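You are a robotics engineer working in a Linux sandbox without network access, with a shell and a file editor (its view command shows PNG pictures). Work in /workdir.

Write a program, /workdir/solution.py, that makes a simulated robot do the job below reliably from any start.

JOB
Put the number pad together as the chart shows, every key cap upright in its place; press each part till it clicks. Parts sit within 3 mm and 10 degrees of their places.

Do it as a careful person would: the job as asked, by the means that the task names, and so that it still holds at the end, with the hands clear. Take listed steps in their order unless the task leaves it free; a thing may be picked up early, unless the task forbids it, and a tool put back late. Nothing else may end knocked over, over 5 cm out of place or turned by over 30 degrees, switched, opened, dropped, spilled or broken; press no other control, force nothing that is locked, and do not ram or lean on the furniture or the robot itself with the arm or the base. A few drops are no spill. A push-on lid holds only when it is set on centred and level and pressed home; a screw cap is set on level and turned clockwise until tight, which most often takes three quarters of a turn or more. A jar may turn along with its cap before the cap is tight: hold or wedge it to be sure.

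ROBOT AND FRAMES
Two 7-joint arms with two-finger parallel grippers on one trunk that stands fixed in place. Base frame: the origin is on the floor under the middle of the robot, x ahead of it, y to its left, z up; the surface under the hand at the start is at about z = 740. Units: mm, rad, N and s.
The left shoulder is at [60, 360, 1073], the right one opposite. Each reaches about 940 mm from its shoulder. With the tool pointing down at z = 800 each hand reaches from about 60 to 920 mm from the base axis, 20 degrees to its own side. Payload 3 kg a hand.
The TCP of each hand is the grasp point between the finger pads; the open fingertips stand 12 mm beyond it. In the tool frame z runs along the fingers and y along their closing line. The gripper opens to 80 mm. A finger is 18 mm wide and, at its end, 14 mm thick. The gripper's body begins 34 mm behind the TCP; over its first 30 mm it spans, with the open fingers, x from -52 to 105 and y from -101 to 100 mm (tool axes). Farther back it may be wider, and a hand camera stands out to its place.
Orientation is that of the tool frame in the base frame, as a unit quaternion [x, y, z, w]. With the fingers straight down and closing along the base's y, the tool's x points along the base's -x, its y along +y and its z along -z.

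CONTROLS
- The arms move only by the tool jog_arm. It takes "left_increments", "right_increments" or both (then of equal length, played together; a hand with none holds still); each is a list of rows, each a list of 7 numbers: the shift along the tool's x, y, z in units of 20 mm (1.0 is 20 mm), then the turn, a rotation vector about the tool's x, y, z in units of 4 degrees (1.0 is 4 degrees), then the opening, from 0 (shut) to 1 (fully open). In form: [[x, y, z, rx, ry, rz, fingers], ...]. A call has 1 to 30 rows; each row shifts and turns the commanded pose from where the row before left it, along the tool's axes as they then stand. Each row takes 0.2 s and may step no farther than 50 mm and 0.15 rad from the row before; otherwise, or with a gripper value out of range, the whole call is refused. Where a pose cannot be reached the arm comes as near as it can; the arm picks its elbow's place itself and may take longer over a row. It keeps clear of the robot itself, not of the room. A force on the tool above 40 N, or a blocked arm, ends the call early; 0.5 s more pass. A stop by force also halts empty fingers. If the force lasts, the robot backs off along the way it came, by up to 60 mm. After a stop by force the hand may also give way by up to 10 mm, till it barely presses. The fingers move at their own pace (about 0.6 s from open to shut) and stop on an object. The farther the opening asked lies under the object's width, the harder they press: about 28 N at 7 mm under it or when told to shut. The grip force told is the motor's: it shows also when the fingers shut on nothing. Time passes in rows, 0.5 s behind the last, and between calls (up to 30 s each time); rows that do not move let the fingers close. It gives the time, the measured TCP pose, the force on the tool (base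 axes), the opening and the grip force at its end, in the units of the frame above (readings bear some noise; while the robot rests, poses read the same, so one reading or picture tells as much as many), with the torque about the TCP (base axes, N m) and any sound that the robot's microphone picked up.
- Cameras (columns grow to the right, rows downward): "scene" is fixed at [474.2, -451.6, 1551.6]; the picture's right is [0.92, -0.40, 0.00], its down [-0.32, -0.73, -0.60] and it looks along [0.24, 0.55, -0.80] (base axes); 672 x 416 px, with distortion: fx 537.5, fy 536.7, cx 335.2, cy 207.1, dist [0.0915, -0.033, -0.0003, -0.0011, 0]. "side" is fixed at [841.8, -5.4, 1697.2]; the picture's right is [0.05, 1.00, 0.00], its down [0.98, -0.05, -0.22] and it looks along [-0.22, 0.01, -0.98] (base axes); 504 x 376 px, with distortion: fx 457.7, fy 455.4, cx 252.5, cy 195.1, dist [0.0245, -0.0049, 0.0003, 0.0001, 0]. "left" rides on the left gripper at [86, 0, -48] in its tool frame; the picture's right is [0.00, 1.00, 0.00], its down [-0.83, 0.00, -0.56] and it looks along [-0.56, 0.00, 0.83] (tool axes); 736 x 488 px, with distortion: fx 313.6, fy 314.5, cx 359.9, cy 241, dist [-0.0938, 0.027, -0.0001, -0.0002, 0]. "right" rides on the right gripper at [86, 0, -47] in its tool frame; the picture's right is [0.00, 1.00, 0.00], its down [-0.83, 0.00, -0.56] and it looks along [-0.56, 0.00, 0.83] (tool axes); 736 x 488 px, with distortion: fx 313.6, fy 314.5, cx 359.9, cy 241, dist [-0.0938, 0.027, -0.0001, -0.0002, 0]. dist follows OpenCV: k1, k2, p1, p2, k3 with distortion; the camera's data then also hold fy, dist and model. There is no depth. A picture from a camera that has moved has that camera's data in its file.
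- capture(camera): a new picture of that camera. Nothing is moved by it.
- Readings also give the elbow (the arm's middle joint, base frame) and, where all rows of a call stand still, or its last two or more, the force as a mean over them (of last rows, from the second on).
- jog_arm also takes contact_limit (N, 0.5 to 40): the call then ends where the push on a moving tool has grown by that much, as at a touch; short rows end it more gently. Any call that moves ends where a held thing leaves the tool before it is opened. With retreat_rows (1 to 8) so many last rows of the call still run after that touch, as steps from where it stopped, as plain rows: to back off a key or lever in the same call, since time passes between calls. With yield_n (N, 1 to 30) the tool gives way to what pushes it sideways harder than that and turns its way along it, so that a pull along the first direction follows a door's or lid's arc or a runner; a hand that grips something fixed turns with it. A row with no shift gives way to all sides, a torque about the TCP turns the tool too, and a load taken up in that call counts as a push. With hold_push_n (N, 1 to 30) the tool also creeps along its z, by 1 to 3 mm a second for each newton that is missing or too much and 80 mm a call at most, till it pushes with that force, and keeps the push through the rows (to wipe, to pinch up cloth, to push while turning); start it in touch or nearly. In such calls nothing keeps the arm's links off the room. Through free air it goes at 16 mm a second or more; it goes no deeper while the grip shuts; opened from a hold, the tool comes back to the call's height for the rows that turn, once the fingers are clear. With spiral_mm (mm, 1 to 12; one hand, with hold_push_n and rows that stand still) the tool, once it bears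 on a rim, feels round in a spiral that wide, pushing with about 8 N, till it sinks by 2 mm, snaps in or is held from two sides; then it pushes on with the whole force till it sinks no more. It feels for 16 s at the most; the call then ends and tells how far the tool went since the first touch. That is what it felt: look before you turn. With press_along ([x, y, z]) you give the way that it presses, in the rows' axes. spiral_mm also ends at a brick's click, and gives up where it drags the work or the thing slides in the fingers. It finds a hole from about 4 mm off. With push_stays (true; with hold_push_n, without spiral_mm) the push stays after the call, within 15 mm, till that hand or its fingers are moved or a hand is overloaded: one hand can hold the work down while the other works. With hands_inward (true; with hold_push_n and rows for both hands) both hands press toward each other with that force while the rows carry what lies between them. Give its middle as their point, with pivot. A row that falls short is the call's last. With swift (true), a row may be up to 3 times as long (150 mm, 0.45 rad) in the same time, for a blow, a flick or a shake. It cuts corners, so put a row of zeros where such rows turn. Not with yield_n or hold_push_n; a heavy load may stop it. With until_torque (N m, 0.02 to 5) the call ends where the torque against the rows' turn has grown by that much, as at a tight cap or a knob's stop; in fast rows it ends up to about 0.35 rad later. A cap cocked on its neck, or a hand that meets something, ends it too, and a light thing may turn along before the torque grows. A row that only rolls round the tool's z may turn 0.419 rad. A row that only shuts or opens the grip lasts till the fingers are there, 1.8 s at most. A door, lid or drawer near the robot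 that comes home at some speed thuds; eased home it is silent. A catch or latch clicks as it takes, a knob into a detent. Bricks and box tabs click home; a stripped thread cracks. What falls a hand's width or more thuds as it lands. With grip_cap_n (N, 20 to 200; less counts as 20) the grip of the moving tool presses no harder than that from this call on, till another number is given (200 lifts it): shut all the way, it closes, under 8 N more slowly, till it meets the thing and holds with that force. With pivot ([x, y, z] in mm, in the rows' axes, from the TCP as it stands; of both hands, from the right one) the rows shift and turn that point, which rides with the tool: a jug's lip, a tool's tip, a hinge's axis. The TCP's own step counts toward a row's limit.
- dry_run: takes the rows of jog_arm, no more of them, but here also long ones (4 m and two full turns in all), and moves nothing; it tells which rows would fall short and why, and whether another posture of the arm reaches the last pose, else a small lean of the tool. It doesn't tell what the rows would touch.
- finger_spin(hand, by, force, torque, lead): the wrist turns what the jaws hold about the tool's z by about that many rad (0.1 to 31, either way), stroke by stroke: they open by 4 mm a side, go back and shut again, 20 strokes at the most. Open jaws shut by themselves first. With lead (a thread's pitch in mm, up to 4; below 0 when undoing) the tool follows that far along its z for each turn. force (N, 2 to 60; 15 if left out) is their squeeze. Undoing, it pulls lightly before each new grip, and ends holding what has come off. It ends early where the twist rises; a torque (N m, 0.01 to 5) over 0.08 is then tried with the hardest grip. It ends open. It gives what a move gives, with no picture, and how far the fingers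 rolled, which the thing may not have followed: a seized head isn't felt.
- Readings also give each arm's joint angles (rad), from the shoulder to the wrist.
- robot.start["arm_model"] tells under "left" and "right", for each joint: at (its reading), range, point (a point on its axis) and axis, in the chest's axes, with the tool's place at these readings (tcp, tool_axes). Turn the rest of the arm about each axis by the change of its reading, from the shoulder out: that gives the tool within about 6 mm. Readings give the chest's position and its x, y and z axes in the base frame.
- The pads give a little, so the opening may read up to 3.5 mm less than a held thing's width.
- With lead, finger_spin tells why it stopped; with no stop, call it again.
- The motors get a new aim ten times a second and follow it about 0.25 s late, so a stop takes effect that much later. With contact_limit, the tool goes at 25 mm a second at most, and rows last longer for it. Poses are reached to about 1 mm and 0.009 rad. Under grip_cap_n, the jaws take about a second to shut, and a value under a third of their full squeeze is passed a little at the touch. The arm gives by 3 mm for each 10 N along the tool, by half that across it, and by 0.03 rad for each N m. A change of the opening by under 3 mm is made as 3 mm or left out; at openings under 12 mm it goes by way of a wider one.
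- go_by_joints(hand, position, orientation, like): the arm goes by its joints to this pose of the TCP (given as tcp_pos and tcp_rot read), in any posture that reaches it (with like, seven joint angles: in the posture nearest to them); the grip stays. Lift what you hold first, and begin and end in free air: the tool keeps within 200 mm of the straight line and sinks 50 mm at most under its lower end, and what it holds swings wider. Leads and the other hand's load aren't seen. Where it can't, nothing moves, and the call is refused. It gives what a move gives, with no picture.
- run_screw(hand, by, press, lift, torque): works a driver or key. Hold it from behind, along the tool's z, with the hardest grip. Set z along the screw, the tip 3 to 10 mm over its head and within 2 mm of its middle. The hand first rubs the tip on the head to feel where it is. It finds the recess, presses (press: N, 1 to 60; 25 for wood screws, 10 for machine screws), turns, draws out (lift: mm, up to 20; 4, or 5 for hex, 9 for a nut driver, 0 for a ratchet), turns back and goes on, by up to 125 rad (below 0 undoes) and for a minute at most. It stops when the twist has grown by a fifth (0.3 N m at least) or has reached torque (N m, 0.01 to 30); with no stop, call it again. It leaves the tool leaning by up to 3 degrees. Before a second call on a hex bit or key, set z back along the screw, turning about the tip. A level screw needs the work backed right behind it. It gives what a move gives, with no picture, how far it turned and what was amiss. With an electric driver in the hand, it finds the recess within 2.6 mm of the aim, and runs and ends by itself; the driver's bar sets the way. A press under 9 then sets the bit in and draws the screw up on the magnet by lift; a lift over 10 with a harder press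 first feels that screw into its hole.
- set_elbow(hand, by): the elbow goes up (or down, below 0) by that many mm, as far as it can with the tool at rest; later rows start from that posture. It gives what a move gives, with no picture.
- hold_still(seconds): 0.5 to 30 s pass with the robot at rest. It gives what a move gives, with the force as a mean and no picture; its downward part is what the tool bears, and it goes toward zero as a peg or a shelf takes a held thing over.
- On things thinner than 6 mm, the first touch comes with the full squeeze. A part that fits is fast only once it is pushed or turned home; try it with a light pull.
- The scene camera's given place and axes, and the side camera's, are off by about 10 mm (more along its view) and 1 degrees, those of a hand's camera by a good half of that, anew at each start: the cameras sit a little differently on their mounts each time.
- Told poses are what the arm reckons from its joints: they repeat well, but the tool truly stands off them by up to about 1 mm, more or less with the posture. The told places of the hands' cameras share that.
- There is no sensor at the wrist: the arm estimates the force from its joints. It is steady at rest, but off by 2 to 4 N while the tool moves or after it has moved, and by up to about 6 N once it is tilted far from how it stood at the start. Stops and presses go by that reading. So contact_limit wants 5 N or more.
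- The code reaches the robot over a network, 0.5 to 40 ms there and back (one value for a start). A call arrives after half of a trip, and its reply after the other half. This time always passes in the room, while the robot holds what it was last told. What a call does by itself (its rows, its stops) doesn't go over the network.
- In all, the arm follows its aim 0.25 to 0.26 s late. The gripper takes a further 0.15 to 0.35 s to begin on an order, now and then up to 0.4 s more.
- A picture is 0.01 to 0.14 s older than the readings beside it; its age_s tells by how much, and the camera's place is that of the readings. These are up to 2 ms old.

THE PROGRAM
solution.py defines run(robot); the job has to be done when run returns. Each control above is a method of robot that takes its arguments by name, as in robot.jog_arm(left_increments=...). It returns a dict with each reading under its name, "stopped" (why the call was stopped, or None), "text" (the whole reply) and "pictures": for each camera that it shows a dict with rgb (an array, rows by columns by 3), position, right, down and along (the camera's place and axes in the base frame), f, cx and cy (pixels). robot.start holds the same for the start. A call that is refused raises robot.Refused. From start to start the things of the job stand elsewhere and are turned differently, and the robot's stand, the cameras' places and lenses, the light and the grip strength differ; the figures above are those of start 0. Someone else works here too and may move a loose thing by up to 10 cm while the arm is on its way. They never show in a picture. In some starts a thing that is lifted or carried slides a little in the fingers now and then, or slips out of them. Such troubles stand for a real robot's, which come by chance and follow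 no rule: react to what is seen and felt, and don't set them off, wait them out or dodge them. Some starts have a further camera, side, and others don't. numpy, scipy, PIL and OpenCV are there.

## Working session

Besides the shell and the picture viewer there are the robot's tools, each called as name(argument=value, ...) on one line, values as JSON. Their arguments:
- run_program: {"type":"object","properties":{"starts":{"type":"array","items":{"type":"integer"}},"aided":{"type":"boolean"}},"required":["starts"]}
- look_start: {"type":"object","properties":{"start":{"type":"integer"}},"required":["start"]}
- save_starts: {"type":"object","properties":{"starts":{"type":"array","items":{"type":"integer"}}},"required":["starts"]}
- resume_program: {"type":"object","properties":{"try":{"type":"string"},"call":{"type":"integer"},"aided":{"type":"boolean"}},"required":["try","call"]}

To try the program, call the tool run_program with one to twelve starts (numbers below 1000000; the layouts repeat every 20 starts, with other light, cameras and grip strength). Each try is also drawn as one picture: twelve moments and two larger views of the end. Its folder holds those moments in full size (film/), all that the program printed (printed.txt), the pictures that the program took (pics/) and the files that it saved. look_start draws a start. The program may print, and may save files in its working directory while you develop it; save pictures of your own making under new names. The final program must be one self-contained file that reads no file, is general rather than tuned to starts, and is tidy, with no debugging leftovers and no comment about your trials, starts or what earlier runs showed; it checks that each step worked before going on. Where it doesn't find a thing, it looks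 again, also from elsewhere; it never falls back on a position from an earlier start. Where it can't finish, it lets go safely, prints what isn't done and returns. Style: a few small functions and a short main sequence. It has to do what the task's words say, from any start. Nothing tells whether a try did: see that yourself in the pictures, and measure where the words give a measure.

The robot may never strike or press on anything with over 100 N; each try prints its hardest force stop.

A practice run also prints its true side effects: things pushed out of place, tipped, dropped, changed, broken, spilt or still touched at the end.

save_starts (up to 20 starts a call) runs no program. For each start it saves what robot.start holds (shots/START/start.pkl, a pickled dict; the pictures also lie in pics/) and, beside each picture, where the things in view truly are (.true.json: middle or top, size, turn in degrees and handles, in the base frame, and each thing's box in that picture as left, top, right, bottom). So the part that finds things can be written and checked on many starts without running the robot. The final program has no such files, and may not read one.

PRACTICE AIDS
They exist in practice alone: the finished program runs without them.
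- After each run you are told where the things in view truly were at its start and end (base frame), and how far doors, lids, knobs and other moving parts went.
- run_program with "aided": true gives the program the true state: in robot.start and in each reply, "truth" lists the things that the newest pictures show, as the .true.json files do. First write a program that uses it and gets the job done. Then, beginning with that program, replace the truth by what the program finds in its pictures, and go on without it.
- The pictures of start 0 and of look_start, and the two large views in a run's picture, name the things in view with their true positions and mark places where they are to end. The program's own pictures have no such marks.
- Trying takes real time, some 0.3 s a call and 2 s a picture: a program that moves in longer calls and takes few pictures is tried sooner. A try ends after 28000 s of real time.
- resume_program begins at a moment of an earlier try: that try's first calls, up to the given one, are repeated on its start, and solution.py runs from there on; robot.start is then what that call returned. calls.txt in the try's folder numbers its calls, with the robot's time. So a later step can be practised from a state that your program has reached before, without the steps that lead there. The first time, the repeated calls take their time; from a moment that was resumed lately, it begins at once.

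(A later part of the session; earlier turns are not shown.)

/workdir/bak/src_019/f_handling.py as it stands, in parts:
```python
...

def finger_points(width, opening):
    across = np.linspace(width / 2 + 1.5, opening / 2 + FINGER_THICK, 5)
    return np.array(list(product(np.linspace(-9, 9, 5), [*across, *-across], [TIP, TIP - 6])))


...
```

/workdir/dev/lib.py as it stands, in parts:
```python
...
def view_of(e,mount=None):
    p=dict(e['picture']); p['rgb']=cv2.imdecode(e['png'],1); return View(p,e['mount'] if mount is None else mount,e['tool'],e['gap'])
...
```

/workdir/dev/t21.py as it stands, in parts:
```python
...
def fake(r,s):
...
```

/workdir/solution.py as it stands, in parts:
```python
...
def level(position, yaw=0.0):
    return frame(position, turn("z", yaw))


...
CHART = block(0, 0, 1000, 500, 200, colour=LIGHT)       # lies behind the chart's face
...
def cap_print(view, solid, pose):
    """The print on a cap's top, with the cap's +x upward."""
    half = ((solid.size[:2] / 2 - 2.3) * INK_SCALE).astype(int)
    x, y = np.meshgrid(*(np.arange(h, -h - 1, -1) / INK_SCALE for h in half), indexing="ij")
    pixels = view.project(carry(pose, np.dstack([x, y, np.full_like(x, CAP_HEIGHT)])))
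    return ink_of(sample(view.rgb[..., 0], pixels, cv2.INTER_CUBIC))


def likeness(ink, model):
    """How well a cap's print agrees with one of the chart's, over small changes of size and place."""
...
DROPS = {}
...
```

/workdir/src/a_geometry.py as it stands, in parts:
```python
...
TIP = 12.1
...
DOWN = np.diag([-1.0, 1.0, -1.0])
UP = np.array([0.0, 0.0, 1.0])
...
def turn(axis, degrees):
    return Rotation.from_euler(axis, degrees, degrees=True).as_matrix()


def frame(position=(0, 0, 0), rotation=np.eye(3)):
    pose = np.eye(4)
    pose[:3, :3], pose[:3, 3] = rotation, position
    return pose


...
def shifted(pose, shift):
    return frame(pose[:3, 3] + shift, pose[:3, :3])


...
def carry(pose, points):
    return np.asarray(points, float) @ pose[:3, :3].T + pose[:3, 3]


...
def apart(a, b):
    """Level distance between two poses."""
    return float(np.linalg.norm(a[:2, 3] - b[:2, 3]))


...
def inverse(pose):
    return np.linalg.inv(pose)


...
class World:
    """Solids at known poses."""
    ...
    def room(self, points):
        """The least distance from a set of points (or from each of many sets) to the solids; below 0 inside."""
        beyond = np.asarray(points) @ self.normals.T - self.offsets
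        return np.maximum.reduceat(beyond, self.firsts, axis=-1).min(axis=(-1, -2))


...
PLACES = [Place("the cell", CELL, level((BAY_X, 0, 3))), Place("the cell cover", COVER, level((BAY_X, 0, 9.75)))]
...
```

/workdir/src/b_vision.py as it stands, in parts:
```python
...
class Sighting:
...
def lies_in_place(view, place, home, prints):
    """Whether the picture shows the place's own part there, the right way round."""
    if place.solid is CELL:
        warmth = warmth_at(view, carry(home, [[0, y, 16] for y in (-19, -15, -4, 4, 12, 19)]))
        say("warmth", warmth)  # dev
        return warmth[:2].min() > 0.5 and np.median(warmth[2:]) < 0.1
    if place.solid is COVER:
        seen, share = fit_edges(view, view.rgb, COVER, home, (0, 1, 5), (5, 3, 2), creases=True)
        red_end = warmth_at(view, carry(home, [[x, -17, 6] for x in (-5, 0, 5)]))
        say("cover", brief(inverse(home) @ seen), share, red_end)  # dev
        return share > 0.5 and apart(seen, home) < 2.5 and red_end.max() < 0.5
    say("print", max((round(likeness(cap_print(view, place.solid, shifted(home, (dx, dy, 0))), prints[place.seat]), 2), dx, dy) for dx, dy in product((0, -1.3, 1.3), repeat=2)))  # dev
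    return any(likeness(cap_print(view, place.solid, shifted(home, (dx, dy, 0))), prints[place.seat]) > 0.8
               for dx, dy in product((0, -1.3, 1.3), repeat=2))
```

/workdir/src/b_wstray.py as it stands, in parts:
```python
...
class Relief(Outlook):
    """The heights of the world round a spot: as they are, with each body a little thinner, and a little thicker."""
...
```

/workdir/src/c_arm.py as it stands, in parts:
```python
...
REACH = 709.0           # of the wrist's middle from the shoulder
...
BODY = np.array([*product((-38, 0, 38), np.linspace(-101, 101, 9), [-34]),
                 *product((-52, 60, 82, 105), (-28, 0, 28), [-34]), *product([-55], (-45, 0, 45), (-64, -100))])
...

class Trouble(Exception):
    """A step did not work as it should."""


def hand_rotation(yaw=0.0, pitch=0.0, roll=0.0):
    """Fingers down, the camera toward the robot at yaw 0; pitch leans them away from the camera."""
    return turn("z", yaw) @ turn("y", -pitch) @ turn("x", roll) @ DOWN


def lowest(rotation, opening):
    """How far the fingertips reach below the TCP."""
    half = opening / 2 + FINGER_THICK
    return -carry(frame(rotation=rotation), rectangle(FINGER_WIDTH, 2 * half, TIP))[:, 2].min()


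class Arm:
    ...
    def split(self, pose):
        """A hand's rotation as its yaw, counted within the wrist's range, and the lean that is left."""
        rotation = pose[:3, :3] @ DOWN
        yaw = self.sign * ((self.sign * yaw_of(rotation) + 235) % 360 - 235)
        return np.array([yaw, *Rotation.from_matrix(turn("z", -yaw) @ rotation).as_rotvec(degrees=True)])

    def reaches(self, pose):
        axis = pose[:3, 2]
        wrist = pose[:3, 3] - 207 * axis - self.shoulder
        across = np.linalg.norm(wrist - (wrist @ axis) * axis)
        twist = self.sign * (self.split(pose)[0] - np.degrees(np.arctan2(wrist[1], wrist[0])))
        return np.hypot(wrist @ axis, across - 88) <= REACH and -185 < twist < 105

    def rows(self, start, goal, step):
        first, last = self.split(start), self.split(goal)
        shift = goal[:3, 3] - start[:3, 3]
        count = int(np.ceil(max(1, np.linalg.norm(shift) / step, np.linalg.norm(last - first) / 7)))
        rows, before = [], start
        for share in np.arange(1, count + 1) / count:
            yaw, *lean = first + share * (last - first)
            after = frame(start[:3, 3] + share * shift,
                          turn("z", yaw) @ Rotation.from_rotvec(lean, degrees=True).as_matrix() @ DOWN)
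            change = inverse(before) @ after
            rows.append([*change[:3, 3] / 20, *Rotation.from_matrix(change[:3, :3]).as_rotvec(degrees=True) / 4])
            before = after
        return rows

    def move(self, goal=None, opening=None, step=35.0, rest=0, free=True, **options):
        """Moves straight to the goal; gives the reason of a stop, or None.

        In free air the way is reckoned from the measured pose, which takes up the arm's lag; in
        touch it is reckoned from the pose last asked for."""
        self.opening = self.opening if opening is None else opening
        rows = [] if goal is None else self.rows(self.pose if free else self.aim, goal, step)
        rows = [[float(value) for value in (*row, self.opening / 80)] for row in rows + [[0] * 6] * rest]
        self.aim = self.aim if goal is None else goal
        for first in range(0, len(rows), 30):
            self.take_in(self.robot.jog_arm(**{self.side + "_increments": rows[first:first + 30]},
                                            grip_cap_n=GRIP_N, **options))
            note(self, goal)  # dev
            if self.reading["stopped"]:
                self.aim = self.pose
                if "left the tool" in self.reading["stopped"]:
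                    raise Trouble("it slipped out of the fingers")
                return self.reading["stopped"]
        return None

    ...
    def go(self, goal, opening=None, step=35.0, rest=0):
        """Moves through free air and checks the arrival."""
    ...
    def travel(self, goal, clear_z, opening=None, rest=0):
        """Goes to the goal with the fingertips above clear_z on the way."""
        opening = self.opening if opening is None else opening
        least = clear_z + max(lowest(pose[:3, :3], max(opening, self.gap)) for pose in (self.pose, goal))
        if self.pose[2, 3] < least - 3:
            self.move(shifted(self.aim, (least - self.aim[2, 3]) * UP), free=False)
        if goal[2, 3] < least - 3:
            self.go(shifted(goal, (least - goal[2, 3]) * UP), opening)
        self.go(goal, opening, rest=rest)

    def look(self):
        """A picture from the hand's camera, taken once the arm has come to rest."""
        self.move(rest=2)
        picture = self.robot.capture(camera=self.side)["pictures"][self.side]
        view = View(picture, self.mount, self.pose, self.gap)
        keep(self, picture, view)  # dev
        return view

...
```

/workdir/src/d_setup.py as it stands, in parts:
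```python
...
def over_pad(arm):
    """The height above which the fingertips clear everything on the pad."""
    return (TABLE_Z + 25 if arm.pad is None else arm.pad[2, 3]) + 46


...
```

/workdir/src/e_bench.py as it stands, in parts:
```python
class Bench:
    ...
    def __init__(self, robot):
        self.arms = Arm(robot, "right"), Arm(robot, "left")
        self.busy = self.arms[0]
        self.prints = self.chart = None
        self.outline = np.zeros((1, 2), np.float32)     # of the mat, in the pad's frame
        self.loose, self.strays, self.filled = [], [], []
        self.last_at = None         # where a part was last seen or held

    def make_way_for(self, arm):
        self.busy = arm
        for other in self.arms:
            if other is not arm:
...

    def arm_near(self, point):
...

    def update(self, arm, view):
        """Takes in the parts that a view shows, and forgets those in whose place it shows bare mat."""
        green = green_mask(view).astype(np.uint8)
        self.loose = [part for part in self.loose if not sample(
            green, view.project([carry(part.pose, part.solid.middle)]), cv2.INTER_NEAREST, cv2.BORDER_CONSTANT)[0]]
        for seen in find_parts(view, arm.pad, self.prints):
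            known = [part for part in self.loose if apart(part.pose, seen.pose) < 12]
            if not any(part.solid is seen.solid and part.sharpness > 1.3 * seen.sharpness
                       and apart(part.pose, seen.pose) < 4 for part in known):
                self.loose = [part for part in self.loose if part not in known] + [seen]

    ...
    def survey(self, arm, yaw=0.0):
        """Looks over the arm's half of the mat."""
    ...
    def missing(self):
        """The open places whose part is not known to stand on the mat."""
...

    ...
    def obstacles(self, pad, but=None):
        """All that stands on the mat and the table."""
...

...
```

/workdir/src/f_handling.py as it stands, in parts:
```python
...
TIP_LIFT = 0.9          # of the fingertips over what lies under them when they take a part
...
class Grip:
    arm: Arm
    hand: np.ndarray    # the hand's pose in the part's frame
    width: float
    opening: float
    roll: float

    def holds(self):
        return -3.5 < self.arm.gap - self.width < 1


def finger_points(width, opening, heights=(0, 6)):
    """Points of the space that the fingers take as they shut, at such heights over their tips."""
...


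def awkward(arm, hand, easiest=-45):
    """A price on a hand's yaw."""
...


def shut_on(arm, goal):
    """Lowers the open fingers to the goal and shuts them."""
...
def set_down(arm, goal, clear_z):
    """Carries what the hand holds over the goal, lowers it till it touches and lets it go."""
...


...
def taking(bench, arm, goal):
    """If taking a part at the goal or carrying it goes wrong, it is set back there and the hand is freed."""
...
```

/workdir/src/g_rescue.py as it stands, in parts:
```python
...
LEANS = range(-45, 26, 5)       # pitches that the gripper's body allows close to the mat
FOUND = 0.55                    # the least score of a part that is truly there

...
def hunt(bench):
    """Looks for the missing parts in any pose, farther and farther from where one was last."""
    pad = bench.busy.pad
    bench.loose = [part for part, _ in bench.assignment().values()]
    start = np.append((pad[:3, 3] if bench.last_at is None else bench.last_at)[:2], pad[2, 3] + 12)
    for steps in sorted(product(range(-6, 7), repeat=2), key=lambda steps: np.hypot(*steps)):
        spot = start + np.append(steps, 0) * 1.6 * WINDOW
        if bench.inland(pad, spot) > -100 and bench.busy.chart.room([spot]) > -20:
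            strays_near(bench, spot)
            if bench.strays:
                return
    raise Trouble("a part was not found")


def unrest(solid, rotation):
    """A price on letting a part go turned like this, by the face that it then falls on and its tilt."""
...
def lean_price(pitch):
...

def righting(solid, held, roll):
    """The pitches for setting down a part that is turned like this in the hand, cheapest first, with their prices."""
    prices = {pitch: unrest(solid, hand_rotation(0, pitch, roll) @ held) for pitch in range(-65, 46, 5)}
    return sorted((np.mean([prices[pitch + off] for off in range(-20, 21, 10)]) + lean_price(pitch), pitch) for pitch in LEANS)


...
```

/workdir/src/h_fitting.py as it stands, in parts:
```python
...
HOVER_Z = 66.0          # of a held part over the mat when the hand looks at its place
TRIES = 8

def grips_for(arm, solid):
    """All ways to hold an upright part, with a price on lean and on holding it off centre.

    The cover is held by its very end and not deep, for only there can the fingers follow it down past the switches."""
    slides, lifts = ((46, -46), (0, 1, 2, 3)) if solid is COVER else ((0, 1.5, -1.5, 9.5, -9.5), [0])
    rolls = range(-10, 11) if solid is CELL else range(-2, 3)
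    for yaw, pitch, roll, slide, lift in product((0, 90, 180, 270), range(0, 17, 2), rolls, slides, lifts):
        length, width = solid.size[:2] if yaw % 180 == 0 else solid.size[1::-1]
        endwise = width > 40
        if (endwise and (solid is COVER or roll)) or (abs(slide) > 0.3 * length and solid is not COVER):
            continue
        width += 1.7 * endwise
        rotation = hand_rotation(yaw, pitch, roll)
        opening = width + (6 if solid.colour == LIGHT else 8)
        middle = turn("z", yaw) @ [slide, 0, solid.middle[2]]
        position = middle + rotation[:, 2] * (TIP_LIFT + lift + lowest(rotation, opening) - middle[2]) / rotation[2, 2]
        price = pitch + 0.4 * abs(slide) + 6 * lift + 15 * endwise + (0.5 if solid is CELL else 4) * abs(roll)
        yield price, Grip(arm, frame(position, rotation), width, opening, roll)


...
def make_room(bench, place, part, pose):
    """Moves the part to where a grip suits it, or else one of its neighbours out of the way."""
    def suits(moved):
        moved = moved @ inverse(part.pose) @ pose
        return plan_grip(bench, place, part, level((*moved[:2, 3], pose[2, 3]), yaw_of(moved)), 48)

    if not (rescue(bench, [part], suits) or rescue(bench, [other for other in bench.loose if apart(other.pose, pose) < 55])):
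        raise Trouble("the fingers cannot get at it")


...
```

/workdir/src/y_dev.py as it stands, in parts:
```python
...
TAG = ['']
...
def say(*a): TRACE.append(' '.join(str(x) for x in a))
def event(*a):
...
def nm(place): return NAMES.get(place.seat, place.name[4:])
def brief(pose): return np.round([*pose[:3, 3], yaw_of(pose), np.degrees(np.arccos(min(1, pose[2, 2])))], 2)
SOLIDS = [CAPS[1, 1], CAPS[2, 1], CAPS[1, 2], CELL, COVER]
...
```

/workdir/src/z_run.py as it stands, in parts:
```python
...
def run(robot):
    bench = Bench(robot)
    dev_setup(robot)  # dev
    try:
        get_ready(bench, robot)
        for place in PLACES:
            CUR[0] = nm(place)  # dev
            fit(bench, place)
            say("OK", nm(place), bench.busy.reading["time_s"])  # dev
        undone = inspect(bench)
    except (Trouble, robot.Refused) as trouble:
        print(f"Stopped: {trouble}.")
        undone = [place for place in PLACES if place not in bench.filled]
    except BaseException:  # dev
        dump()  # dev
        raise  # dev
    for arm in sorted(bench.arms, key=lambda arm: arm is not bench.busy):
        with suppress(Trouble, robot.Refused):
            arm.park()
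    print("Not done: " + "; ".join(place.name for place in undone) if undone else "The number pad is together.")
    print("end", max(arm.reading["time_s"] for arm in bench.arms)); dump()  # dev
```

View /workdir/v/t31.png

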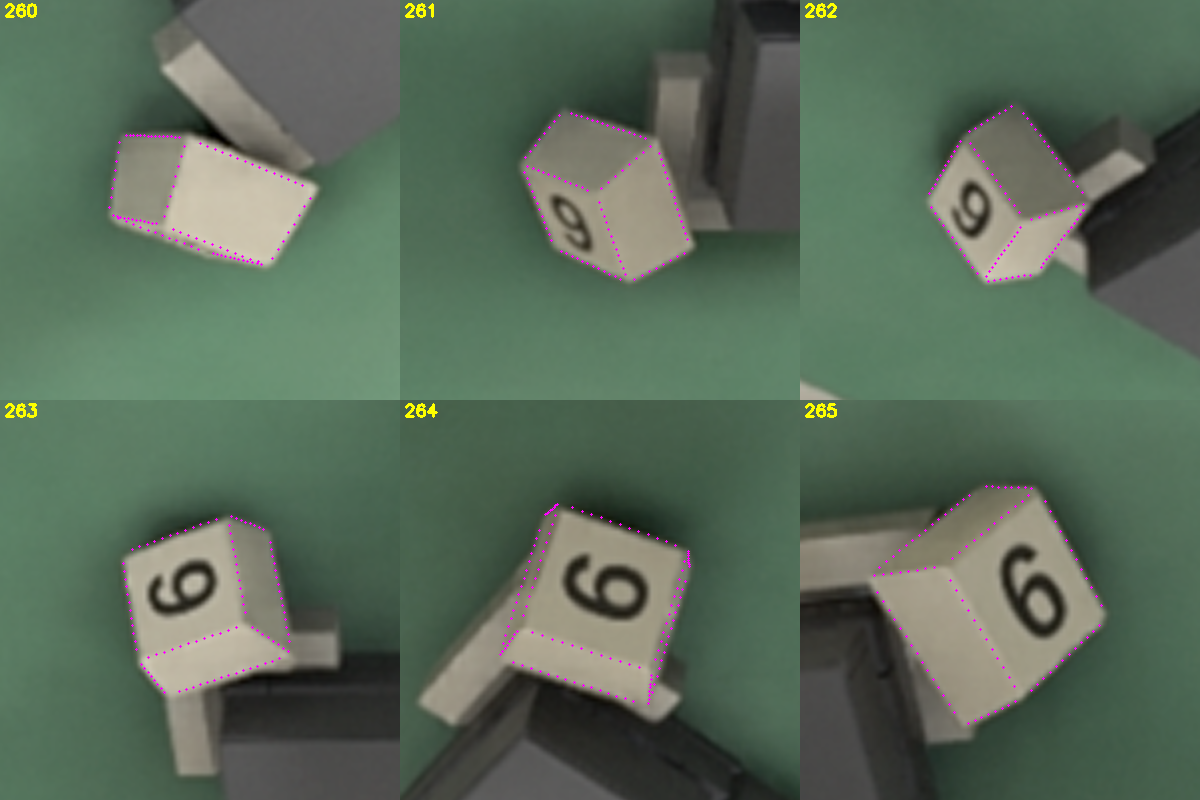

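```bash
cd /workdir && cp -r src bak/src_021 && grep -n "\.roll\|Grip(" src/*.py && python - <<'E'
import re
p='src/c_arm.py'; s=open(p).read()
s=s.replace('''class Trouble(Exception):
    """A step did not work as it should."""
''','''class Trouble(Exception):
    """A step did not work as it should."""


class DeadEnd(Exception):
    """The job cannot go on."""
''')
s=s.replace('''    def reaches(self, pose):''','''    def reaches(self, pose, beyond=0.0):''').replace("across - 88) <= REACH and","across - 88) <= REACH + beyond and")
a=s.index("    def rows(self"); b=s.index("    def move(self")
s=s[:a]+'''    def path(self, start, goal, step=35.0):
        """Poses from the start to the goal, a row apart."""
        first, last = self.split(start), self.split(goal)
        shift = goal[:3, 3] - start[:3, 3]
        count = int(np.ceil(max(1, np.linalg.norm(shift) / step, np.linalg.norm(last - first) / 7)))
        poses = [start]
        for share in np.arange(1, count + 1) / count:
            yaw, *lean = first + share * (last - first)
            poses.append(frame(start[:3, 3] + share * shift,
                               turn("z", yaw) @ Rotation.from_rotvec(lean, degrees=True).as_matrix() @ DOWN))
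        return poses

    def rows(self, start, goal, step):
        poses = np.array(self.path(start, goal, step))
        return [[*change[:3, 3] / 20, *Rotation.from_matrix(change[:3, :3]).as_rotvec(degrees=True) / 4]
                for change in inverse(poses[:-1]) @ poses[1:]]

'''+s[b:]
s=s.replace('''        if goal[2, 3] < least - 3:
            self.go(shifted(goal, (least - goal[2, 3]) * UP), opening)
        self.go(goal, opening, rest=rest)
''','''        over = shifted(goal, max(least - goal[2, 3], 0) * UP)
        if not all(self.reaches(pose, 5) for pose in self.path(self.pose, over)[1:-1]):
            event("detour")  # dev
            for pose in (self.pose, over):
                self.go(shifted(pose, (self.shoulder - pose[:3, 3]) * [0.1, 0.1, 0]), opening)
        if goal[2, 3] < least - 3:
            self.go(over, opening)
        self.go(goal, opening, rest=rest)
''')
open(p,'w').write(s)

p='src/f_handling.py'; s=open(p).read()
s=s.replace("    opening: float\n    roll: float\n","    opening: float\n")
open(p,'w').write(s)
p='src/e_bench.py'; s=open(p).read()
s=s.replace("        self.last_at = None         # where a part was last seen or held\n","        self.last_at = None         # where a part was last seen or held\n        self.failures = []          # where rescues have not got their part\n")
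open(p,'w').write(s)

p='src/g_rescue.py'; s=open(p).read()
s=s.replace('''    raise Trouble("a part was not found")''','''    raise DeadEnd("a part was not found")''')
a=s.index("def righting("); 
s=s[:a]+'''def righting(solid, held):
    """The pitches for setting down a part that is turned like this in the hand, cheapest first, with their prices."""
    prices = {pitch: unrest(solid, hand_rotation(0, pitch) @ held) for pitch in range(-65, 46, 5)}
    return sorted((np.mean([prices[pitch + off] for off in range(-20, 21, 10)]) + lean_price(pitch), pitch)
                  for pitch in LEANS)


def filling(solid):
    """Points 1.5 mm apart all through a solid."""
    points = np.array(list(product(*(middle + np.arange(-30, 31) * 1.5 for middle in solid.middle))))
    return points[(points @ solid.normals.T < solid.offsets).all(axis=1)]


def closings(part):
    """Rotations of the hand that close about along an axis of the part, and the edges that stand out along it."""
    edges = carry(part.pose, np.vstack(np.linspace(*part.solid.corners[part.solid.edges[:, :2].T], 19)))
    for axis in [part.pose[:3, 1], np.cross(part.pose[:3, 1], UP)] if part.solid.round else part.pose[:3, :3].T:
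        axis = axis / np.linalg.norm(axis)
        widest = [edges[out > out.max() - 0.5] for out in (edges @ axis, -edges @ axis)]
        for skew, pitch, roll in product((0, -15, 15, 180, 165, 195), LEANS, (0, 5, -5, 10, -10, 15, -15)):
            rotation = hand_rotation(np.degrees(np.arctan2(-axis[0], axis[1])) + skew, pitch, roll)
            along = rotation[:, 1] @ axis
            if abs(along) > 0.75:
                yield rotation, np.cross(axis * np.sign(along), rotation[:, 1]), widest, lean_price(pitch) + abs(roll)


def lowered_onto(inside, relief, hand):
    """Centres the fingers on a part's points and raises them clear of the rest: the hand, the width, the area held."""
    local = carry(inverse(hand), inside)
    across = local[np.abs(local[:, 0]) < 14, 1]
    if len(across) < 20 or np.ptp(across) > 55:
        return hand, 0, 0
    width = np.ptp(across) + 1
    hand = shifted(hand, hand[:3, 1] * (across.max() + across.min()) / 2)
    hand = shifted(hand, max(0.0, relief.rise(carry(hand, finger_points(width, width + 6, STALK))) + TIP_LIFT) * UP)
    local = carry(inverse(hand), inside)
    return hand, width, np.sum((np.abs(local[:, 0]) < 9) & (np.abs(local[:, 2] - TIP + 9) < 9)) * 1.5 ** 3 / width


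def shortfall(hand, widest):
    """How far the finger pads end short of where a part is widest; a part that is held short is squeezed out."""
    locals_ = [carry(inverse(hand), points) for points in widest]
    return max(np.percentile(np.hypot(np.maximum(np.abs(local[:, 0]) - 9, 0), np.maximum(local[:, 2] - TIP, 0)), 10)
               for local in locals_)


def rescue_grips(bench, part):
    """The sound grips on a part as it lies, priced by how well they hold it and how far they let it be righted."""
    solid, world = part.solid, bench.world(bench.busy.pad, part)
    middle, inside = carry(part.pose, solid.middle), carry(part.pose, filling(solid))
    relief, highest = Relief(middle, world), 110 - 50 * bench.failures_at(middle)
    slides = [slide for slide in (0, 3, -3, 6, -6, 10, -10, 15, -15, 28, -28) if abs(slide) < 0.45 * solid.size.max()]
    for rotation, twist, widest, base in closings(part):
        # The shutting fingers turn the part square to them.
        squared = frame(middle, Rotation.from_rotvec(twist).as_matrix()) @ frame(-middle) @ part.pose
        base += 23 * np.linalg.norm(twist) + 110 * twist @ twist
        turn_price = righting(solid, rotation.T @ squared[:3, :3])[0][0] if base < highest else 0
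        for slide in slides if base < highest else []:
            aim = middle + np.cross(rotation[:, 1], UP) * slide - 3 * UP
            hand, width, bite = lowered_onto(inside, relief, frame(aim - (TIP - 5) * rotation[:, 2], rotation))
            arms = [arm for arm in bench.arms if bite > 25 and arm.reaches(hand) and arm.reaches(shifted(hand, 60 * UP))]
            if arms:
                above = world.room(carry(hand, BODY))
                price = base + 0.4 * abs(slide) + 0.2 * width + 0.005 * max(0, 140 - bite) ** 2
                price += 6 * max(0, 5 - above) + 10 * max(0, shortfall(hand, widest) - 1.2) ** 2
                for arm in arms if above > -3 and price < highest else []:
                    yield (price + turn_price + 5 * (arm is not bench.arm_near(middle)) + awkward(arm, hand),
                           hand, Grip(arm, inverse(squared) @ hand, width, width + 6))


def free_spots(bench, grip, part):
    """The hand's poses for setting a held part down with room all round it, as nearly upright as can be; best first."""
    arm, held, solid = grip.arm, inverse(grip.hand), part.solid
    others, world = bench.obstacles(arm.pad, part), bench.world(arm.pad, part)
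    spots = [carry(arm.pad, [x, y * arm.sign, 0]) for x, y in product(range(-95, 100, 10), range(90, 280, 10))]
    spots.sort(key=lambda spot: -min(others.room([spot + UP]), bench.inland(arm.pad, spot) + 10))
    fingers = finger_points(grip.width, grip.opening, (0, 8, 19, 35))
    shape = np.vstack([solid.corners, filling(solid)[::53]])
    options = []
    for (price, pitch), yaw in product(righting(solid, held[:3, :3])[:3], range(-195, 106, 15)):
        hand = frame(rotation=hand_rotation(arm.sign * yaw, pitch))
        corners = carry(hand @ held, solid.corners)
        hand = shifted(hand, -np.append(corners[:, :2].mean(axis=0),
                                        min(corners[:, 2].min(), -lowest(hand[:3, :3], grip.width))))
        for spot in spots[:80:2]:
            goal = shifted(hand, spot)
            points = carry(goal @ held, shape)
            spare, inland, above = others.room(points), bench.inland(arm.pad, points), world.room(carry(goal, BODY))
            if min(spare, inland, above + 3, others.room(carry(goal, fingers))) > 3 and arm.reaches(shifted(goal, -9 * UP)):
                options.append((price + 2 * max(0, 26 - spare) + max(0, 22 - inland) + 2 * max(0, 6 - above)
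                                + awkward(arm, goal, -45 + 1.6 * min(pitch, 0)) + apart(goal, part.pose) / 60, goal))
    if not options:
        raise DeadEnd("there is no free spot on the mat")
    return [goal for _, goal in sorted(options, key=lambda option: option[0])]


def headings(bench, part, relief):
    """The level ways to push a part, priced by what it has to climb and by how handy it lies afterwards."""
    pad = bench.busy.pad
    others, points = bench.obstacles(pad, part), carry(part.pose, np.vstack([part.solid.corners, filling(part.solid)[::5]]))
    for way in (turn("z", heading)[:, 0] for heading in range(0, 360, 15)):
        climb = max(relief.rise(points + length * way) for length in np.linspace(4, STROKE, 5))
        end = points + STROKE * way
        far = np.linalg.norm((end.mean(axis=0) - bench.arm_near(end[0]).shoulder)[:2])
        yield (4 * max(climb, 0) - min(others.room(end), 15) + max(0, 15 - bench.inland(pad, end))
               + 0.5 * max(0, far - 770)), way


def pushes(bench, part):
    """The ways to push a part along with the shut fingertips, priced also by how well these get behind it."""
    world, itself = bench.world(bench.busy.pad, part), World([(part.solid, part.pose)])
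    middle, fingers = carry(part.pose, part.solid.middle), finger_points(-3, 0, STALK)
    relief, top = Relief(middle, world), Relief(middle, itself)
    for (base, way), quarter, pitch, roll in product(headings(bench, part, relief), (0, 90, 180, 270),
                                                     (0, 12, 24, -20, -40), (0, 10, -10, 18, -18)):
        rotation = hand_rotation(np.degrees(np.arctan2(way[1], way[0])) + quarter, pitch, roll)
        points = fingers @ rotation.T
        for behind in range(0, 46, 4):
            start, stroke = frame(middle - behind * way - points[np.argsort(points[:, 2])[:10]].mean(axis=0), rotation), (behind / 2 + STROKE - 8) * way
            arms = [arm for arm in bench.arms if arm.reaches(start) and arm.reaches(shifted(start, stroke))]
            if arms:
                swept = carry(start, fingers) + np.linspace(0, 1, 9)[:, None, None] * stroke
                rise = max(relief.rise(swept.reshape(-1, 3)) + TIP_LIFT, top.rise(swept[0]) - 0.5)
                start, catch = shifted(start, rise * UP), -itself.room(swept + rise * UP).min()
                above = min(world.room(carry(start, BODY) + shift) for shift in (0, stroke))
                for arm in arms if above > 0 and catch > -1 else []:
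                    yield (base + 10 * max(0, 4 - catch) + 0.2 * behind + lean_price(pitch) + 0.3 * abs(roll)
                           + 4 * max(0, 6 - above) + awkward(arm, start), arm, start, stroke)


def push(bench, part):
    """Pushes a part that the fingers cannot take; after a failure in the same spot, in some other way."""
    middle = carry(part.pose, part.solid.middle)
    random, spread = np.random.default_rng(len(bench.failures)), 8 * bench.failures_at(middle)
    options = [(price + spread * random.gumbel(), *how) for price, *how in pushes(bench, part)]
    if not options:
        raise DeadEnd("a part lies out of reach")
    price, arm, start, stroke = min(options, key=lambda option: option[0])
    event("push", arm.side, "price", round(price), "from", np.round(start[:3, 3]), np.round(arm.split(start)[:3]), "by", np.round(stroke))  # dev
    bench.failures.append(middle)
    bench.make_way_for(arm)
    bench.loose, bench.strays, bench.last_at = [], [], middle
    arm.travel(shifted(start, 17 * UP), over_pad(arm) + 20, opening=0, rest=1)
    arm.move(start, step=2, contact_limit=5)
    arm.move(shifted(arm.aim, stroke), step=3, free=False, contact_limit=7)
    arm.move(shifted(arm.aim, 40 * UP), step=10, free=False)


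def rescue(bench, parts, suits=lambda pose: True):
    """Takes the part that is easiest to get at and sets it down on a free spot, if possible in a pose that suits."""
    options = [(*option, part) for part in parts for option in rescue_grips(bench, part)]
    if not options:
        return push(bench, parts[0])
    price, start, grip, part = min(options, key=lambda option: option[0])
    arm, goals = grip.arm, free_spots(bench, grip, part)
    goal = next((goal for goal in goals[:40] if suits(goal @ inverse(grip.hand))), goals[0])
    event("rescue", arm.side, "price", round(price), "w", round(grip.width), "from", np.round(start[:3, 3]), np.round(arm.split(start)[:3]), "to", np.round(goal[:3, 3]), np.round(arm.split(goal)[:3]), "tilt", brief(goal @ inverse(grip.hand))[4])  # dev
    bench.make_way_for(arm)
    bench.loose, bench.strays = [other for other in bench.loose if other is not part], []
    bench.failures.append(carry(part.pose, part.solid.middle))
    high = over_pad(arm) + 20
    arm.travel(shifted(start, 30 * UP), high, grip.opening)
    with taking(bench, arm, start):
        shut_on(arm, start)
        TAG[0] = "rescue grip"; arm.look()  # dev
        if not grip.width - 9 < arm.gap < grip.width + 3:
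            raise Trouble("the fingers did not close on it")
        set_down(arm, goal, high)
    bench.failures.pop()


def gather(bench):
    """Sees to it that every part that is still needed stands upright on the mat, apart from the others."""
    for yaw in (0, 0, 0, -40, 30, 0, -40, 30):
        for arm in sorted(bench.arms, key=lambda arm: arm is not bench.busy):
            if bench.missing():
                bench.survey(arm, yaw)
        if not bench.missing():
            return
        say("missing", [nm(p) for p in bench.missing()])  # dev
        hunt(bench)
        rescue(bench, bench.strays)
    raise Trouble("a part could not be set upright")
'''
s=s.replace('''FOUND = 0.55 ''','''STALK = 0, 4, 8, 13, 19, 26, 35, 46     # heights along a finger
STROKE = 24.0                   # how far a part is pushed
FOUND = 0.55 ''')
open(p,'w').write(s)

p='src/e_bench.py'; s=open(p).read()
s=s.replace('''    def update(self, arm, view):''','''    def failures_at(self, point):
        return sum(np.linalg.norm(point - failure) < 6 for failure in self.failures)

    def update(self, arm, view):''')
open(p,'w').write(s)

p='src/h_fitting.py'; s=open(p).read()
s=s.replace("width, opening, roll)","width, opening)")
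s=s.replace('''    if not (rescue(bench, [part], suits) or rescue(bench, [other for other in bench.loose if apart(other.pose, pose) < 55])):
        raise Trouble("the fingers cannot get at it")
''','''    rescue(bench, [part], suits)
''').replace('"""Moves the part to where a grip suits it, or else one of its neighbours out of the way."""','"""Moves the part to where a grip suits it."""')
s=s.replace("TRIES = 8","TRIES = 15")
open(p,'w').write(s)
p='src/z_run.py'; s=open(p).read()
s=s.replace("except (Trouble, robot.Refused) as trouble","except (Trouble, DeadEnd, robot.Refused) as trouble")
open(p,'w').write(s)
E
cd dev && cat > t32.py <<'E'
from t21 import *
def state(b,e):
    b.filled=[p for p in PLACES if nm(p) in e['filled']]
    b.loose=[Sighting(SOLIDS[k],p,1) for k,p in e['loose']]
def test(b,part):
    b.strays=[part]; t=time.time()
    o=list(rescue_grips(b,part)); t1=time.time()
    print(brief(part.pose))
    if o:
        pr,st,g=min(o,key=lambda o:o[0]); goal=free_spots(b,g,part)[0]
        print('  grip',len(o),round(pr),g.arm.side,round(g.width),st[:3,3],g.arm.split(st),'->',goal[:3,3],g.arm.split(goal),brief(goal@inverse(g.hand))[4],round(t1-t,1))
    t=time.time(); o=list(pushes(b,part))
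    if o:
        pr,arm,st,stroke=min(o,key=lambda o:o[0]); print('  push',len(o),round(pr),arm.side,st[:3,3],arm.split(st),stroke,round(time.time()-t,1))
if __name__=='__main__':
  b,L=fake(21,2)
  for i,e in enumerate(L):
    for k,pose,sc in e.get('found',[]):
        if sc>0.55 and i<270: state(b,e); print(i,end=' '); test(b,Sighting(SOLIDS[k],pose,1))
E
python t32.py
```

```text
src/b_vision.py:132:                return np.roll(rays, -np.argmax(heights + np.roll(heights, -1)), axis=0)
src/b_vision.py:143:    for a, b in zip(rough, np.roll(rough, -1, axis=0)):
src/b_vision.py:150:    crossings = np.cross(lines, np.roll(lines, 1, axis=0))
src/g_rescue.py:121:                           Grip(arm, inverse(part.pose) @ hand, width, width + 6, roll))
src/g_rescue.py:133:    for (price, pitch), yaw in product(righting(solid, held[:3, :3], grip.roll)[:3], range(-195, 106, 15)):
src/g_rescue.py:134:        hand = frame(rotation=hand_rotation(arm.sign * yaw, pitch, grip.roll))
src/h_fitting.py:26:        yield price, Grip(arm, frame(position, rotation), width, opening, roll)
65 [793.52 -89.94 760.01  93.19 176.4 ]
  grip 1816 120 right 16 [793.73 -92.67 765.35] [ 93.23   0.   -20.     0.  ] -> [ 666.69 -265.24  765.37] [180.   0.  45.   0.] 111.45 5.1
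  push 7493 -9 right [809.36 -74.48 764.61] [ 45.  -0. -12.  -0.] [-16.97 -16.97   0.  ] 10.7
80 [ 666.62 -265.87  758.38  174.76   99.96]
  grip 5307 26 right 16 [ 675.62 -265.8   765.97] [ 0.33 -0.   35.    0.  ] -> [ 671.28 -268.98  767.37] [ 45.  -0. -25.  -0.] 39.96 6.4
  push 22255 -9 right [ 658.81 -281.26  763.5 ] [30.  0.  0.  0.] [19.05 11.    0.  ] 18.6
125 [821.91 114.9  759.23 -65.17  98.91]
  grip 989 33 left 17 [818.35 113.56 767.02] [ 24.83  -4.97 -14.99  -0.65] -> [648.23 160.61 765.62] [-150.   -0.   45.    0.] 38.93 4.9
  push 6789 6 left [798.09  92.8  773.7 ] [-30.   0.   0.   0.] [13.   22.52  0.  ] 9.0
142 [821.37 114.76 759.29  15.81  98.61]
  grip 991 30 left 16 [820.66 114.44 764.92] [ 23.39   0.   -15.     0.  ] -> [658.   162.3  765.62] [-165.    0.   45.   -0.] 38.61 4.7
  push 6936 5 left [797.49  92.78 773.7 ] [-30.   0.   0.   0.] [13.   22.52  0.  ] 9.0
172 [ 738.61    4.7   780.26 -106.16  145.32]
  grip 2144 144 left 19 [737.62   7.07 785.79] [ -1.16   0.   -20.     0.  ] -> [653.22 156.32 765.77] [-105.   -0.   35.   -0.] 102.68 4.5
  push 26258 19 right [744.05 -15.67 787.66] [90.  0.  0.  0.] [ 0. 24.  0.] 16.3
187 [653.61 160.48 759.15 146.41 100.  ]
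  grip 7014 25 left 16 [657.36 166.1  764.92] [-123.59    0.    -15.      0.  ] -> [651.17 161.85 765.62] [-150.   -0.   45.    0.] 40.0 6.6
  push 29493 -12 left [635.31 153.08 763.  ] [-45.   0.   0.  -0.] [16.97 16.97  0.  ] 19.6
214 [749.24 -18.48 770.77 -86.15  20.1 ]
  grip 498 24 right 17 [747.98 -19.89 784.69] [ 3.85 10.   -0.   -0.  ] -> [790.92 -97.6  764.88] [ 45.   0. -10.   0.] 8.78 4.0
  push 19916 24 left [759.58  -7.29 796.99] [-105.     17.82   19.83   -3.14] [ -5.69 -21.25   0.  ] 14.8
231 [ 749.69  -18.77  770.74 -173.24   14.15]
  grip 452 22 right 16 [747.65 -20.64 784.67] [ 5.05 10.    0.    0.  ] -> [792.04 -96.52 765.38] [45.  0.  0.  0.] 8.75 4.2
  push 17794 33 right [751.   -47.49 787.2 ] [15.  0.  0. -0.] [-6.73 25.11  0.  ] 15.0
248 [ 750.1   -19.61  771.14 -175.14   13.4 ]
  grip 446 21 right 16 [747.74 -21.54 784.66] [ 3.68 10.    0.   -0.  ] -> [792.09 -96.57 764.5 ] [45.  0.  0.  0.] 5.56 4.2
  push 19019 34 right [763.61  -9.83 796.63] [ 60.    -9.96 -11.97  -1.05] [-11.   -19.05   0.  ] 15.4
265 [810.06 -51.5  756.45 -69.29  52.77]
  grip 515 32 right 19 [810.75 -55.49 767.39] [110.31 -10.     0.    -0.  ] -> [ 784.26 -120.5   765.07] [105.   0.  35.   0.] 17.77 4.1
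  push 3711 7 right [826.39 -40.97 773.83] [ 60.    -9.96 -11.97  -1.05] [-12.   -20.78   0.  ] 8.2
```

```bash
cd /workdir && cat build.sh && cat > dev/resume.py <<'E'
"""usage: resume.py run start picture -> appends a state-restoring hook to solution.py and prints the call number"""
from t21 import *
import base64,re
r,s,n=map(int,sys.argv[1:4]); b,L=fake(r,s)
arms={}
for e in L[:n+1]:
    if e['tag']!='cal': arms[e['side']]=(e['mount'],e['pad'])
filled=[]
for line in open(f'/workdir/runs/{r:03d}_start{s}/trace.txt'):
    if line.startswith(f'   # picture {n} '): break
    if line.startswith('OK '): filled.append(line[3:].rsplit(' ',1)[0])
st=dict(arms=arms,prints=b.prints,chart=b.chart,outline=b.outline,filled=filled,busy=L[n]['side'],last=L[n].get('spot',L[n]['tool'][:3,3]))
calls=[l.split()[0] for l in open(f'/workdir/runs/{r:03d}_start{s}/calls.txt') if 'capture' in l]
print('call',calls[n],'t',L[n]['t'],filled)
open('/workdir/solution.py','a').write(f'''
import base64
def get_ready(bench, robot):
    st = pickle.loads(base64.b64decode({base64.b64encode(pickle.dumps(st))!r}))
    bench.prints, bench.chart, bench.outline, bench.last_at = st['prints'], st['chart'], st['outline'], st['last']
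    for arm in bench.arms:
        arm.mount, arm.pad = st['arms'][arm.side]; arm.chart = World([(CHART, bench.chart)])
        if arm.side == st['busy']: bench.busy = arm
    bench.filled = [p for p in PLACES if nm(p) in st['filled']]
_fit = fit
STOP = {sys.argv[4] if len(sys.argv)>4 else ''!r}
def fit(bench, place):
    if nm(place) == STOP: raise DeadEnd('practice stop')
    if place not in bench.filled: _fit(bench, place)
''')
E
./build.sh && cd dev && python resume.py 21 2 214 . && cat >> ../solution.py <<'E'
DROPS.update({'7':[-9,-9,0,0],'4':[-9,-28,5,3],'0':[10,0,-5,5]})
E
cat > t33.py <<'E'
from t21 import *
b,L=fake(21,2); bad=0
for r,s in ((21,2),):
  for i,e in enumerate(L):
    if e['tag']=='landed' and 150<i<160:
        v=view_of(e); place=[p for p in PLACES if nm(p)=='*'][0]; home=e['pad']@place.pose
        print(i,[ (yaw,round(max(likeness(cap_print(v,place.solid,home@level((dx,dy,0),yaw)),b.prints[place.seat]) for dx,dy in product((0,-1.3,1.3),repeat=2)),3)) for yaw in (-20,-14,-7,0,7,14,20)])
E
python t33.py
```

```text
#!/bin/bash
cd /workdir; cat src/[a-z]_*.py > solution.py; python -c "import ast;ast.parse(open('solution.py').read())"
call 896 t 1204.0 ['cell', 'cell cover', '-', 'Num', '*', '/']
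151 [(-20, 0.49), (-14, 0.492), (-7, 0.496), (0, 0.495), (7, 0.504), (14, 0.495), (20, 0.48)]
154 [(-20, 0.85), (-14, 0.895), (-7, 0.963), (0, 0.822), (7, 0.675), (14, 0.583), (20, 0.522)]
157 [(-20, 0.807), (-14, 0.932), (-7, 0.975), (0, 0.92), (7, 0.79), (14, 0.632), (20, 0.546)]
158 [(-20, 0.736), (-14, 0.907), (-7, 0.977), (0, 0.846), (7, 0.632), (14, 0.529), (20, 0.478)]
```

```bash
cd /workdir && python - <<'E'
p='src/b_vision.py'; s=open(p).read()
a=s.index('    say("print", max(')
s=s[:a]+'''    straight, *askew = (max(likeness(cap_print(view, place.solid, home @ level((dx, dy, 0), yaw)), prints[place.seat])
                            for dx, dy in product((0, -1.3, 1.3), repeat=2)) for yaw in (0, -15, 15))
    say("print", np.array([straight, *askew]))  # dev
    return straight > max(0.8, max(askew) - 0.03)
'''
open(p,'w').write(s)
E
./build.sh && cd dev && python resume.py 21 2 214 . && cat >> ../solution.py <<'E'
DROPS.update({'7':[-9,-9,0,0],'4':[-9,-28,5,3],'0':[10,0,-5,5]})
E
```

```text
call 896 t 1204.0 ['cell', 'cell cover', '-', 'Num', '*', '/']
```

resume_program(try="021_start2", call=896)

```text
start 2: the program ran to its end; ended at 8856 s after 4478 calls; force stops 0; side effects: none; picture: runs/022_start2/film.png
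truly, at the start (base frame, mm): penlight cell middle [849.0, 135.0, 757.0], turned -90.0 degrees; cell cover middle [849.0, -135.0, 755.0], turned -86.0 degrees; key cap middle [672.0, 168.0, 755.0], turned -92.0 degrees; key cap middle [789.0, -157.0, 755.0], turned -68.0 degrees; key cap middle [674.0, 222.0, 755.0], turned -68.0 degrees; key cap middle [787.0, 226.0, 755.0], turned -85.0 degrees; key cap middle [728.0, 113.0, 755.0], turned -89.0 degrees; key cap middle [733.0, -100.0, 755.0], turned 6.0 degrees; key cap middle [673.0, 110.0, 755.0], turned -101.0 degrees; key cap middle [729.0, 227.0, 755.0], turned -82.0 degrees; key cap middle [730.0, 169.0, 755.0], turned -112.0 degrees; key cap middle [729.0, -216.0, 755.0], turned -10.0 degrees; key cap middle [673.0, -216.0, 755.0], turned -75.0 degrees; key cap middle [790.0, -215.0, 755.0], turned -108.0 degrees; key cap middle [731.0, -157.0, 755.0], turned -74.0 degrees; wide key cap middle [790.0, 111.0, 755.0], turned -109.0 degrees
truly, at the end (base frame, mm): penlight cell middle [797.0, 4.0, 760.0], turned -92.0 degrees; cell cover middle [797.0, 4.0, 765.0], turned 90.0 degrees; key cap middle [769.0, 33.0, 776.0], turned -91.0 degrees; key cap middle [769.0, 14.0, 776.0], turned 90.0 degrees; key cap middle [769.0, -5.0, 776.0], turned -98.0 degrees; key cap middle [769.0, -24.0, 776.0], turned -90.0 degrees; key cap middle [750.0, 14.0, 777.0], turned -90.0 degrees; key cap middle [734.0, -100.0, 755.0], turned 6.0 degrees; key cap middle [750.0, -5.0, 776.0], turned -90.0 degrees; key cap middle [729.0, 227.0, 755.0], turned -82.0 degrees; key cap middle [730.0, 169.0, 755.0], turned -112.0 degrees; key cap middle [729.0, -216.0, 755.0], turned -10.0 degrees; key cap middle [673.0, -216.0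, 755.0], turned -75.0 degrees; key cap middle [791.0, -215.0, 755.0], turned -108.0 degrees; key cap middle [731.0, -157.0, 755.0], turned -74.0 degrees; wide key cap middle [790.0, 111.0, 755.0], turned -109.0 degrees
 [ 37. -10.   0.]
7 #1108 locate at [749.  13.] 0 [749.46  13.19 771.14 179.68   3.16] 0.82
7 #1108 push left price -1265 from [736.   9. 798.] [-75.  18. -12.] by [25.  7.  0.]
7 #1122 locate at [749.  13.] 0 [749.48  13.19 771.5   -0.32   2.66] 0.81
7 #1122 push right price -1342 from [755.  12. 799.] [ 90. -18.  20.] by [-16.   0.   0.]
7 #1136 locate at [749.  13.] 0 [749.33  13.2  771.33 179.54   1.65] 0.8
7 #1136 push left price -1266 from [714.  29. 794.] [-30. -10. -24.] by [ 31. -18.   0.]
7 #1150 locate at [749.  13.] 0 [ 749.51   13.13  771.57 -179.72    2.96] 0.81
7 #1150 push right price -1222 from [752.   4. 799.] [ 15. -18. -24.] by [-5. 17.  0.]
7 #1164 locate at [749.  13.] 0 [749.33  13.13 771.41 -90.24   1.83] 0.78
7 #1164 push right price -1250 from [755.   8. 797.] [ 45. -18.   0.] by [-11.  11.   0.]
7 #1164 TROUBLE a part could not be set upright
7 #1180 locate at [749.  13.] 0 [749.42  13.08 771.26  89.5    3.27] 0.8
7 #1180 push left price -1354 from [747.   7. 797.] [-165.   10.  -12.] by [-4. 15.  0.]
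7 #1194 locate at [749.  13.] 0 [749.31  13.12 771.43   0.23   2.66] 0.81
7 #1194 push right price -1326 from [729.  30. 796.] [150. -17.  40.] by [ 24. -14.   0.]
7 #1208 locate at [749.  13.] 0 [749.37  13.11 771.22  89.25   2.49] 0.81
7 #1208 push left price -1327 from [711.  51. 790.] [-135.  -10.    0.] by [ 27. -27.   0.]
7 #1222 locate at [749.  13.] 0 [749.4   13.11 771.29   0.11   2.14] 0.79
7 #1222 push right price -1364 from [726.  -7. 799.] [210.  18.  20.] by [28. 16.  0.]
7 #1236 locate at [749.  13.] 0 [749.58  13.06 771.23  89.77   3.61] 0.81
7 #1236 push left price -1612 from [760.  15. 798.] [-15.  10. -24.] by [-19.   5.   0.]
7 #1250 locate at [749.  13.] 0 [749.42  13.1  771.3    0.18   3.45] 0.79
7 #1250 push left price -1464 from [758.  14. 798.] [-75.  10. -24.] by [-17.  -5.   0.]
7 #1264 locate at [749.  13.] 0 [749.4   13.16 771.22 -90.44   2.95] 0.8
7 #1264 push right price -1463 from [715.  18. 793.] [180. -17.  40.] by [32.  0.  0.]
7 #1264 TROUBLE the right hand did not get to [ 698. -174.  834.]
Stopped: the right hand did not get to [723.  59. 844.].
Not done: the cap in row 2, column 1; the cap in row 3, column 1; the cap in row 5, column 1; the cap in row 5, column 3; the cap in row 4, column 1; the cap in row 4, column 3; the cap in row 4, column 4; the cap in row 3, column 2; the cap in row 2, column 4; the cap in row 2, column 2; the cap in row 3, column 3; the cap in row 4, column 2
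end 8855.6
```

```bash
cd /workdir && head -30 runs/022_start2/printed.txt | cut -c1-200; grep -n "did not get\|elbow\|detour" runs/022_start2/printed.txt | cut -c1-120 | head -30; grep -n "^print\|heard" runs/022_start2/trace.txt | cut -c1-60,140-330 | head -20
```

```text
9 #13 locate at [750. -20.] 0 [749.42 -18.43 770.76  93.49  19.99] 0.95
9 #13 rescue right price 23 w 16 from [749. -20. 785.] [ 3. 10.  5.] to [791. -97. 765.] [45. -0. -5.] tilt 8.74
7 #24 TROUBLE dropped on purpose
7 #40 locate at [739.  24.] 0 [749.65  14.17 772.4  -94.88   0.28] 0.81
7 #40 push left price 38 from [756.   9. 798.] [-75.  18.  20.] by [-5. 19.  0.]
7 #54 locate at [750.  14.] 0 [749.67  14.83 772.61 177.52   1.37] 0.8
7 #54 push right price 33 from [757.  12. 799.] [-60.  18.  20.] by [-10.  17.   0.]
7 #68 locate at [750.  15.] 0 [749.5   14.88 772.57  85.87   0.56] 0.8
7 #68 push right price 12 from [757.  12. 798.] [-60.  18.  20.] by [-10.  17.   0.]
7 #82 locate at [749.  15.] 0 [749.61  14.93 772.65 -88.84   2.12] 0.8
7 #82 push left price 0 from [740.  12. 797.] [-75. -10.  -0.] by [-4. 15.  0.]
7 #96 locate at [749.  15.] 0 [748.63  14.94 771.6  -90.15   0.74] 0.78
7 #96 push left price -9 from [746.   5. 796.] [-15. -10.   0.] by [-15.   4.   0.]
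7 #110 locate at [749.  15.] 0 [ 748.27   14.9   771.54 -179.42    2.27] 0.83
7 #110 push left price -19 from [749.  20. 799.] [  0.  18. -24.] by [-16.   0.   0.]
7 #124 locate at [748.  15.] 0 [748.19  14.84 771.33  89.89   1.64] 0.82
7 #124 push right price -40 from [753.  21. 798.] [ -0.  18. -12.] by [-18.   0.   0.]
7 #138 locate at [748.  15.] 0 [748.26  15.09 771.23  89.97   1.72] 0.84
7 #138 push left price -50 from [747.  22. 797.] [ 45.  10. -12.] by [-11.  11.   0.]
7 #138 TROUBLE a part could not be set upright
7 #154 locate at [748.  15.] 0 [748.15  15.03 771.32 179.92   0.55] 0.82
7 #154 push left price -71 from [754.   3. 799.] [-150.   18.  -24.] by [-10.  17.   0.]
7 #168 locate at [748.  15.] 0 [748.23  14.99 771.37  90.3    1.51] 0.84
7 #168 push right price -91 from [751.  12. 798.] [180.  10.  40.] by [-18.   0.   0.]
7 #182 locate at [748.  15.] 0 [ 747.91   15.07  771.51 -179.64    1.64] 0.84
7 #182 push right price -95 from [753.  21. 799.] [180. -18.  20.] by [-18.   0.   0.]
7 #196 locate at [748.  15.] 0 [748.17  15.26 771.3    0.65   1.99] 0.83
7 #196 locate at [748.  15.] 0 [748.25  15.42 784.09 -87.33   3.68] 0.08
7 #196 push right price -132 from [754.  19. 797.] [ 90. -10. -12.] by [-16.   0.   0.]
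7 #210 locate at [748.  15.] 0 [748.05  15.19 771.36 -89.8    1.18] 0.84
54:7 #352 detour
57:7 #366 detour
61:7 #382 detour
77:7 #480 detour
83:7 #510 detour
199:7 #1264 TROUBLE the right hand did not get to [ 698. -174.  834.]
200:Stopped: the right hand did not get to [723.  59. 844.].
114:print [0.97 0.92 0.89]
117:   . r [755.8, 8.0, 795.5] [-0.  8. -8.] err [ 0.2  0.5 the force on the tool changed by as much as was asked; the commanded pose now lies on the row's line, as far along as the tool g heard: snap
144:print [0.51 0.5  0.41]
148:print [0.45 0.35 0.45]
407:   . l [730.5, 10.1, 796.2] [-15. -10.  -0.] err [-0.1  
570:print [0.5  0.53 0.46]
574:print [0.33 0.36 0.35]
998:print [0.41 0.38 0.38]
1002:print [0.47 0.37 0.48]
1432:print [0.36 0.26 0.41]
1436:print [0.37 0.36 0.38]
1866:print [0.49 0.51 0.5 ]
1870:print [0.41 0.4  0.43]
2297:print [0.37 0.46 0.37]
2301:print [0.33 0.34 0.35]
2723:print [0.46 0.37 0.54]
2727:print [0.42 0.35 0.45]
3151:print [0.45 0.42 0.49]
3155:print [0.62 0.56 0.53]
3578:print [0.34 0.36 0.35]
```

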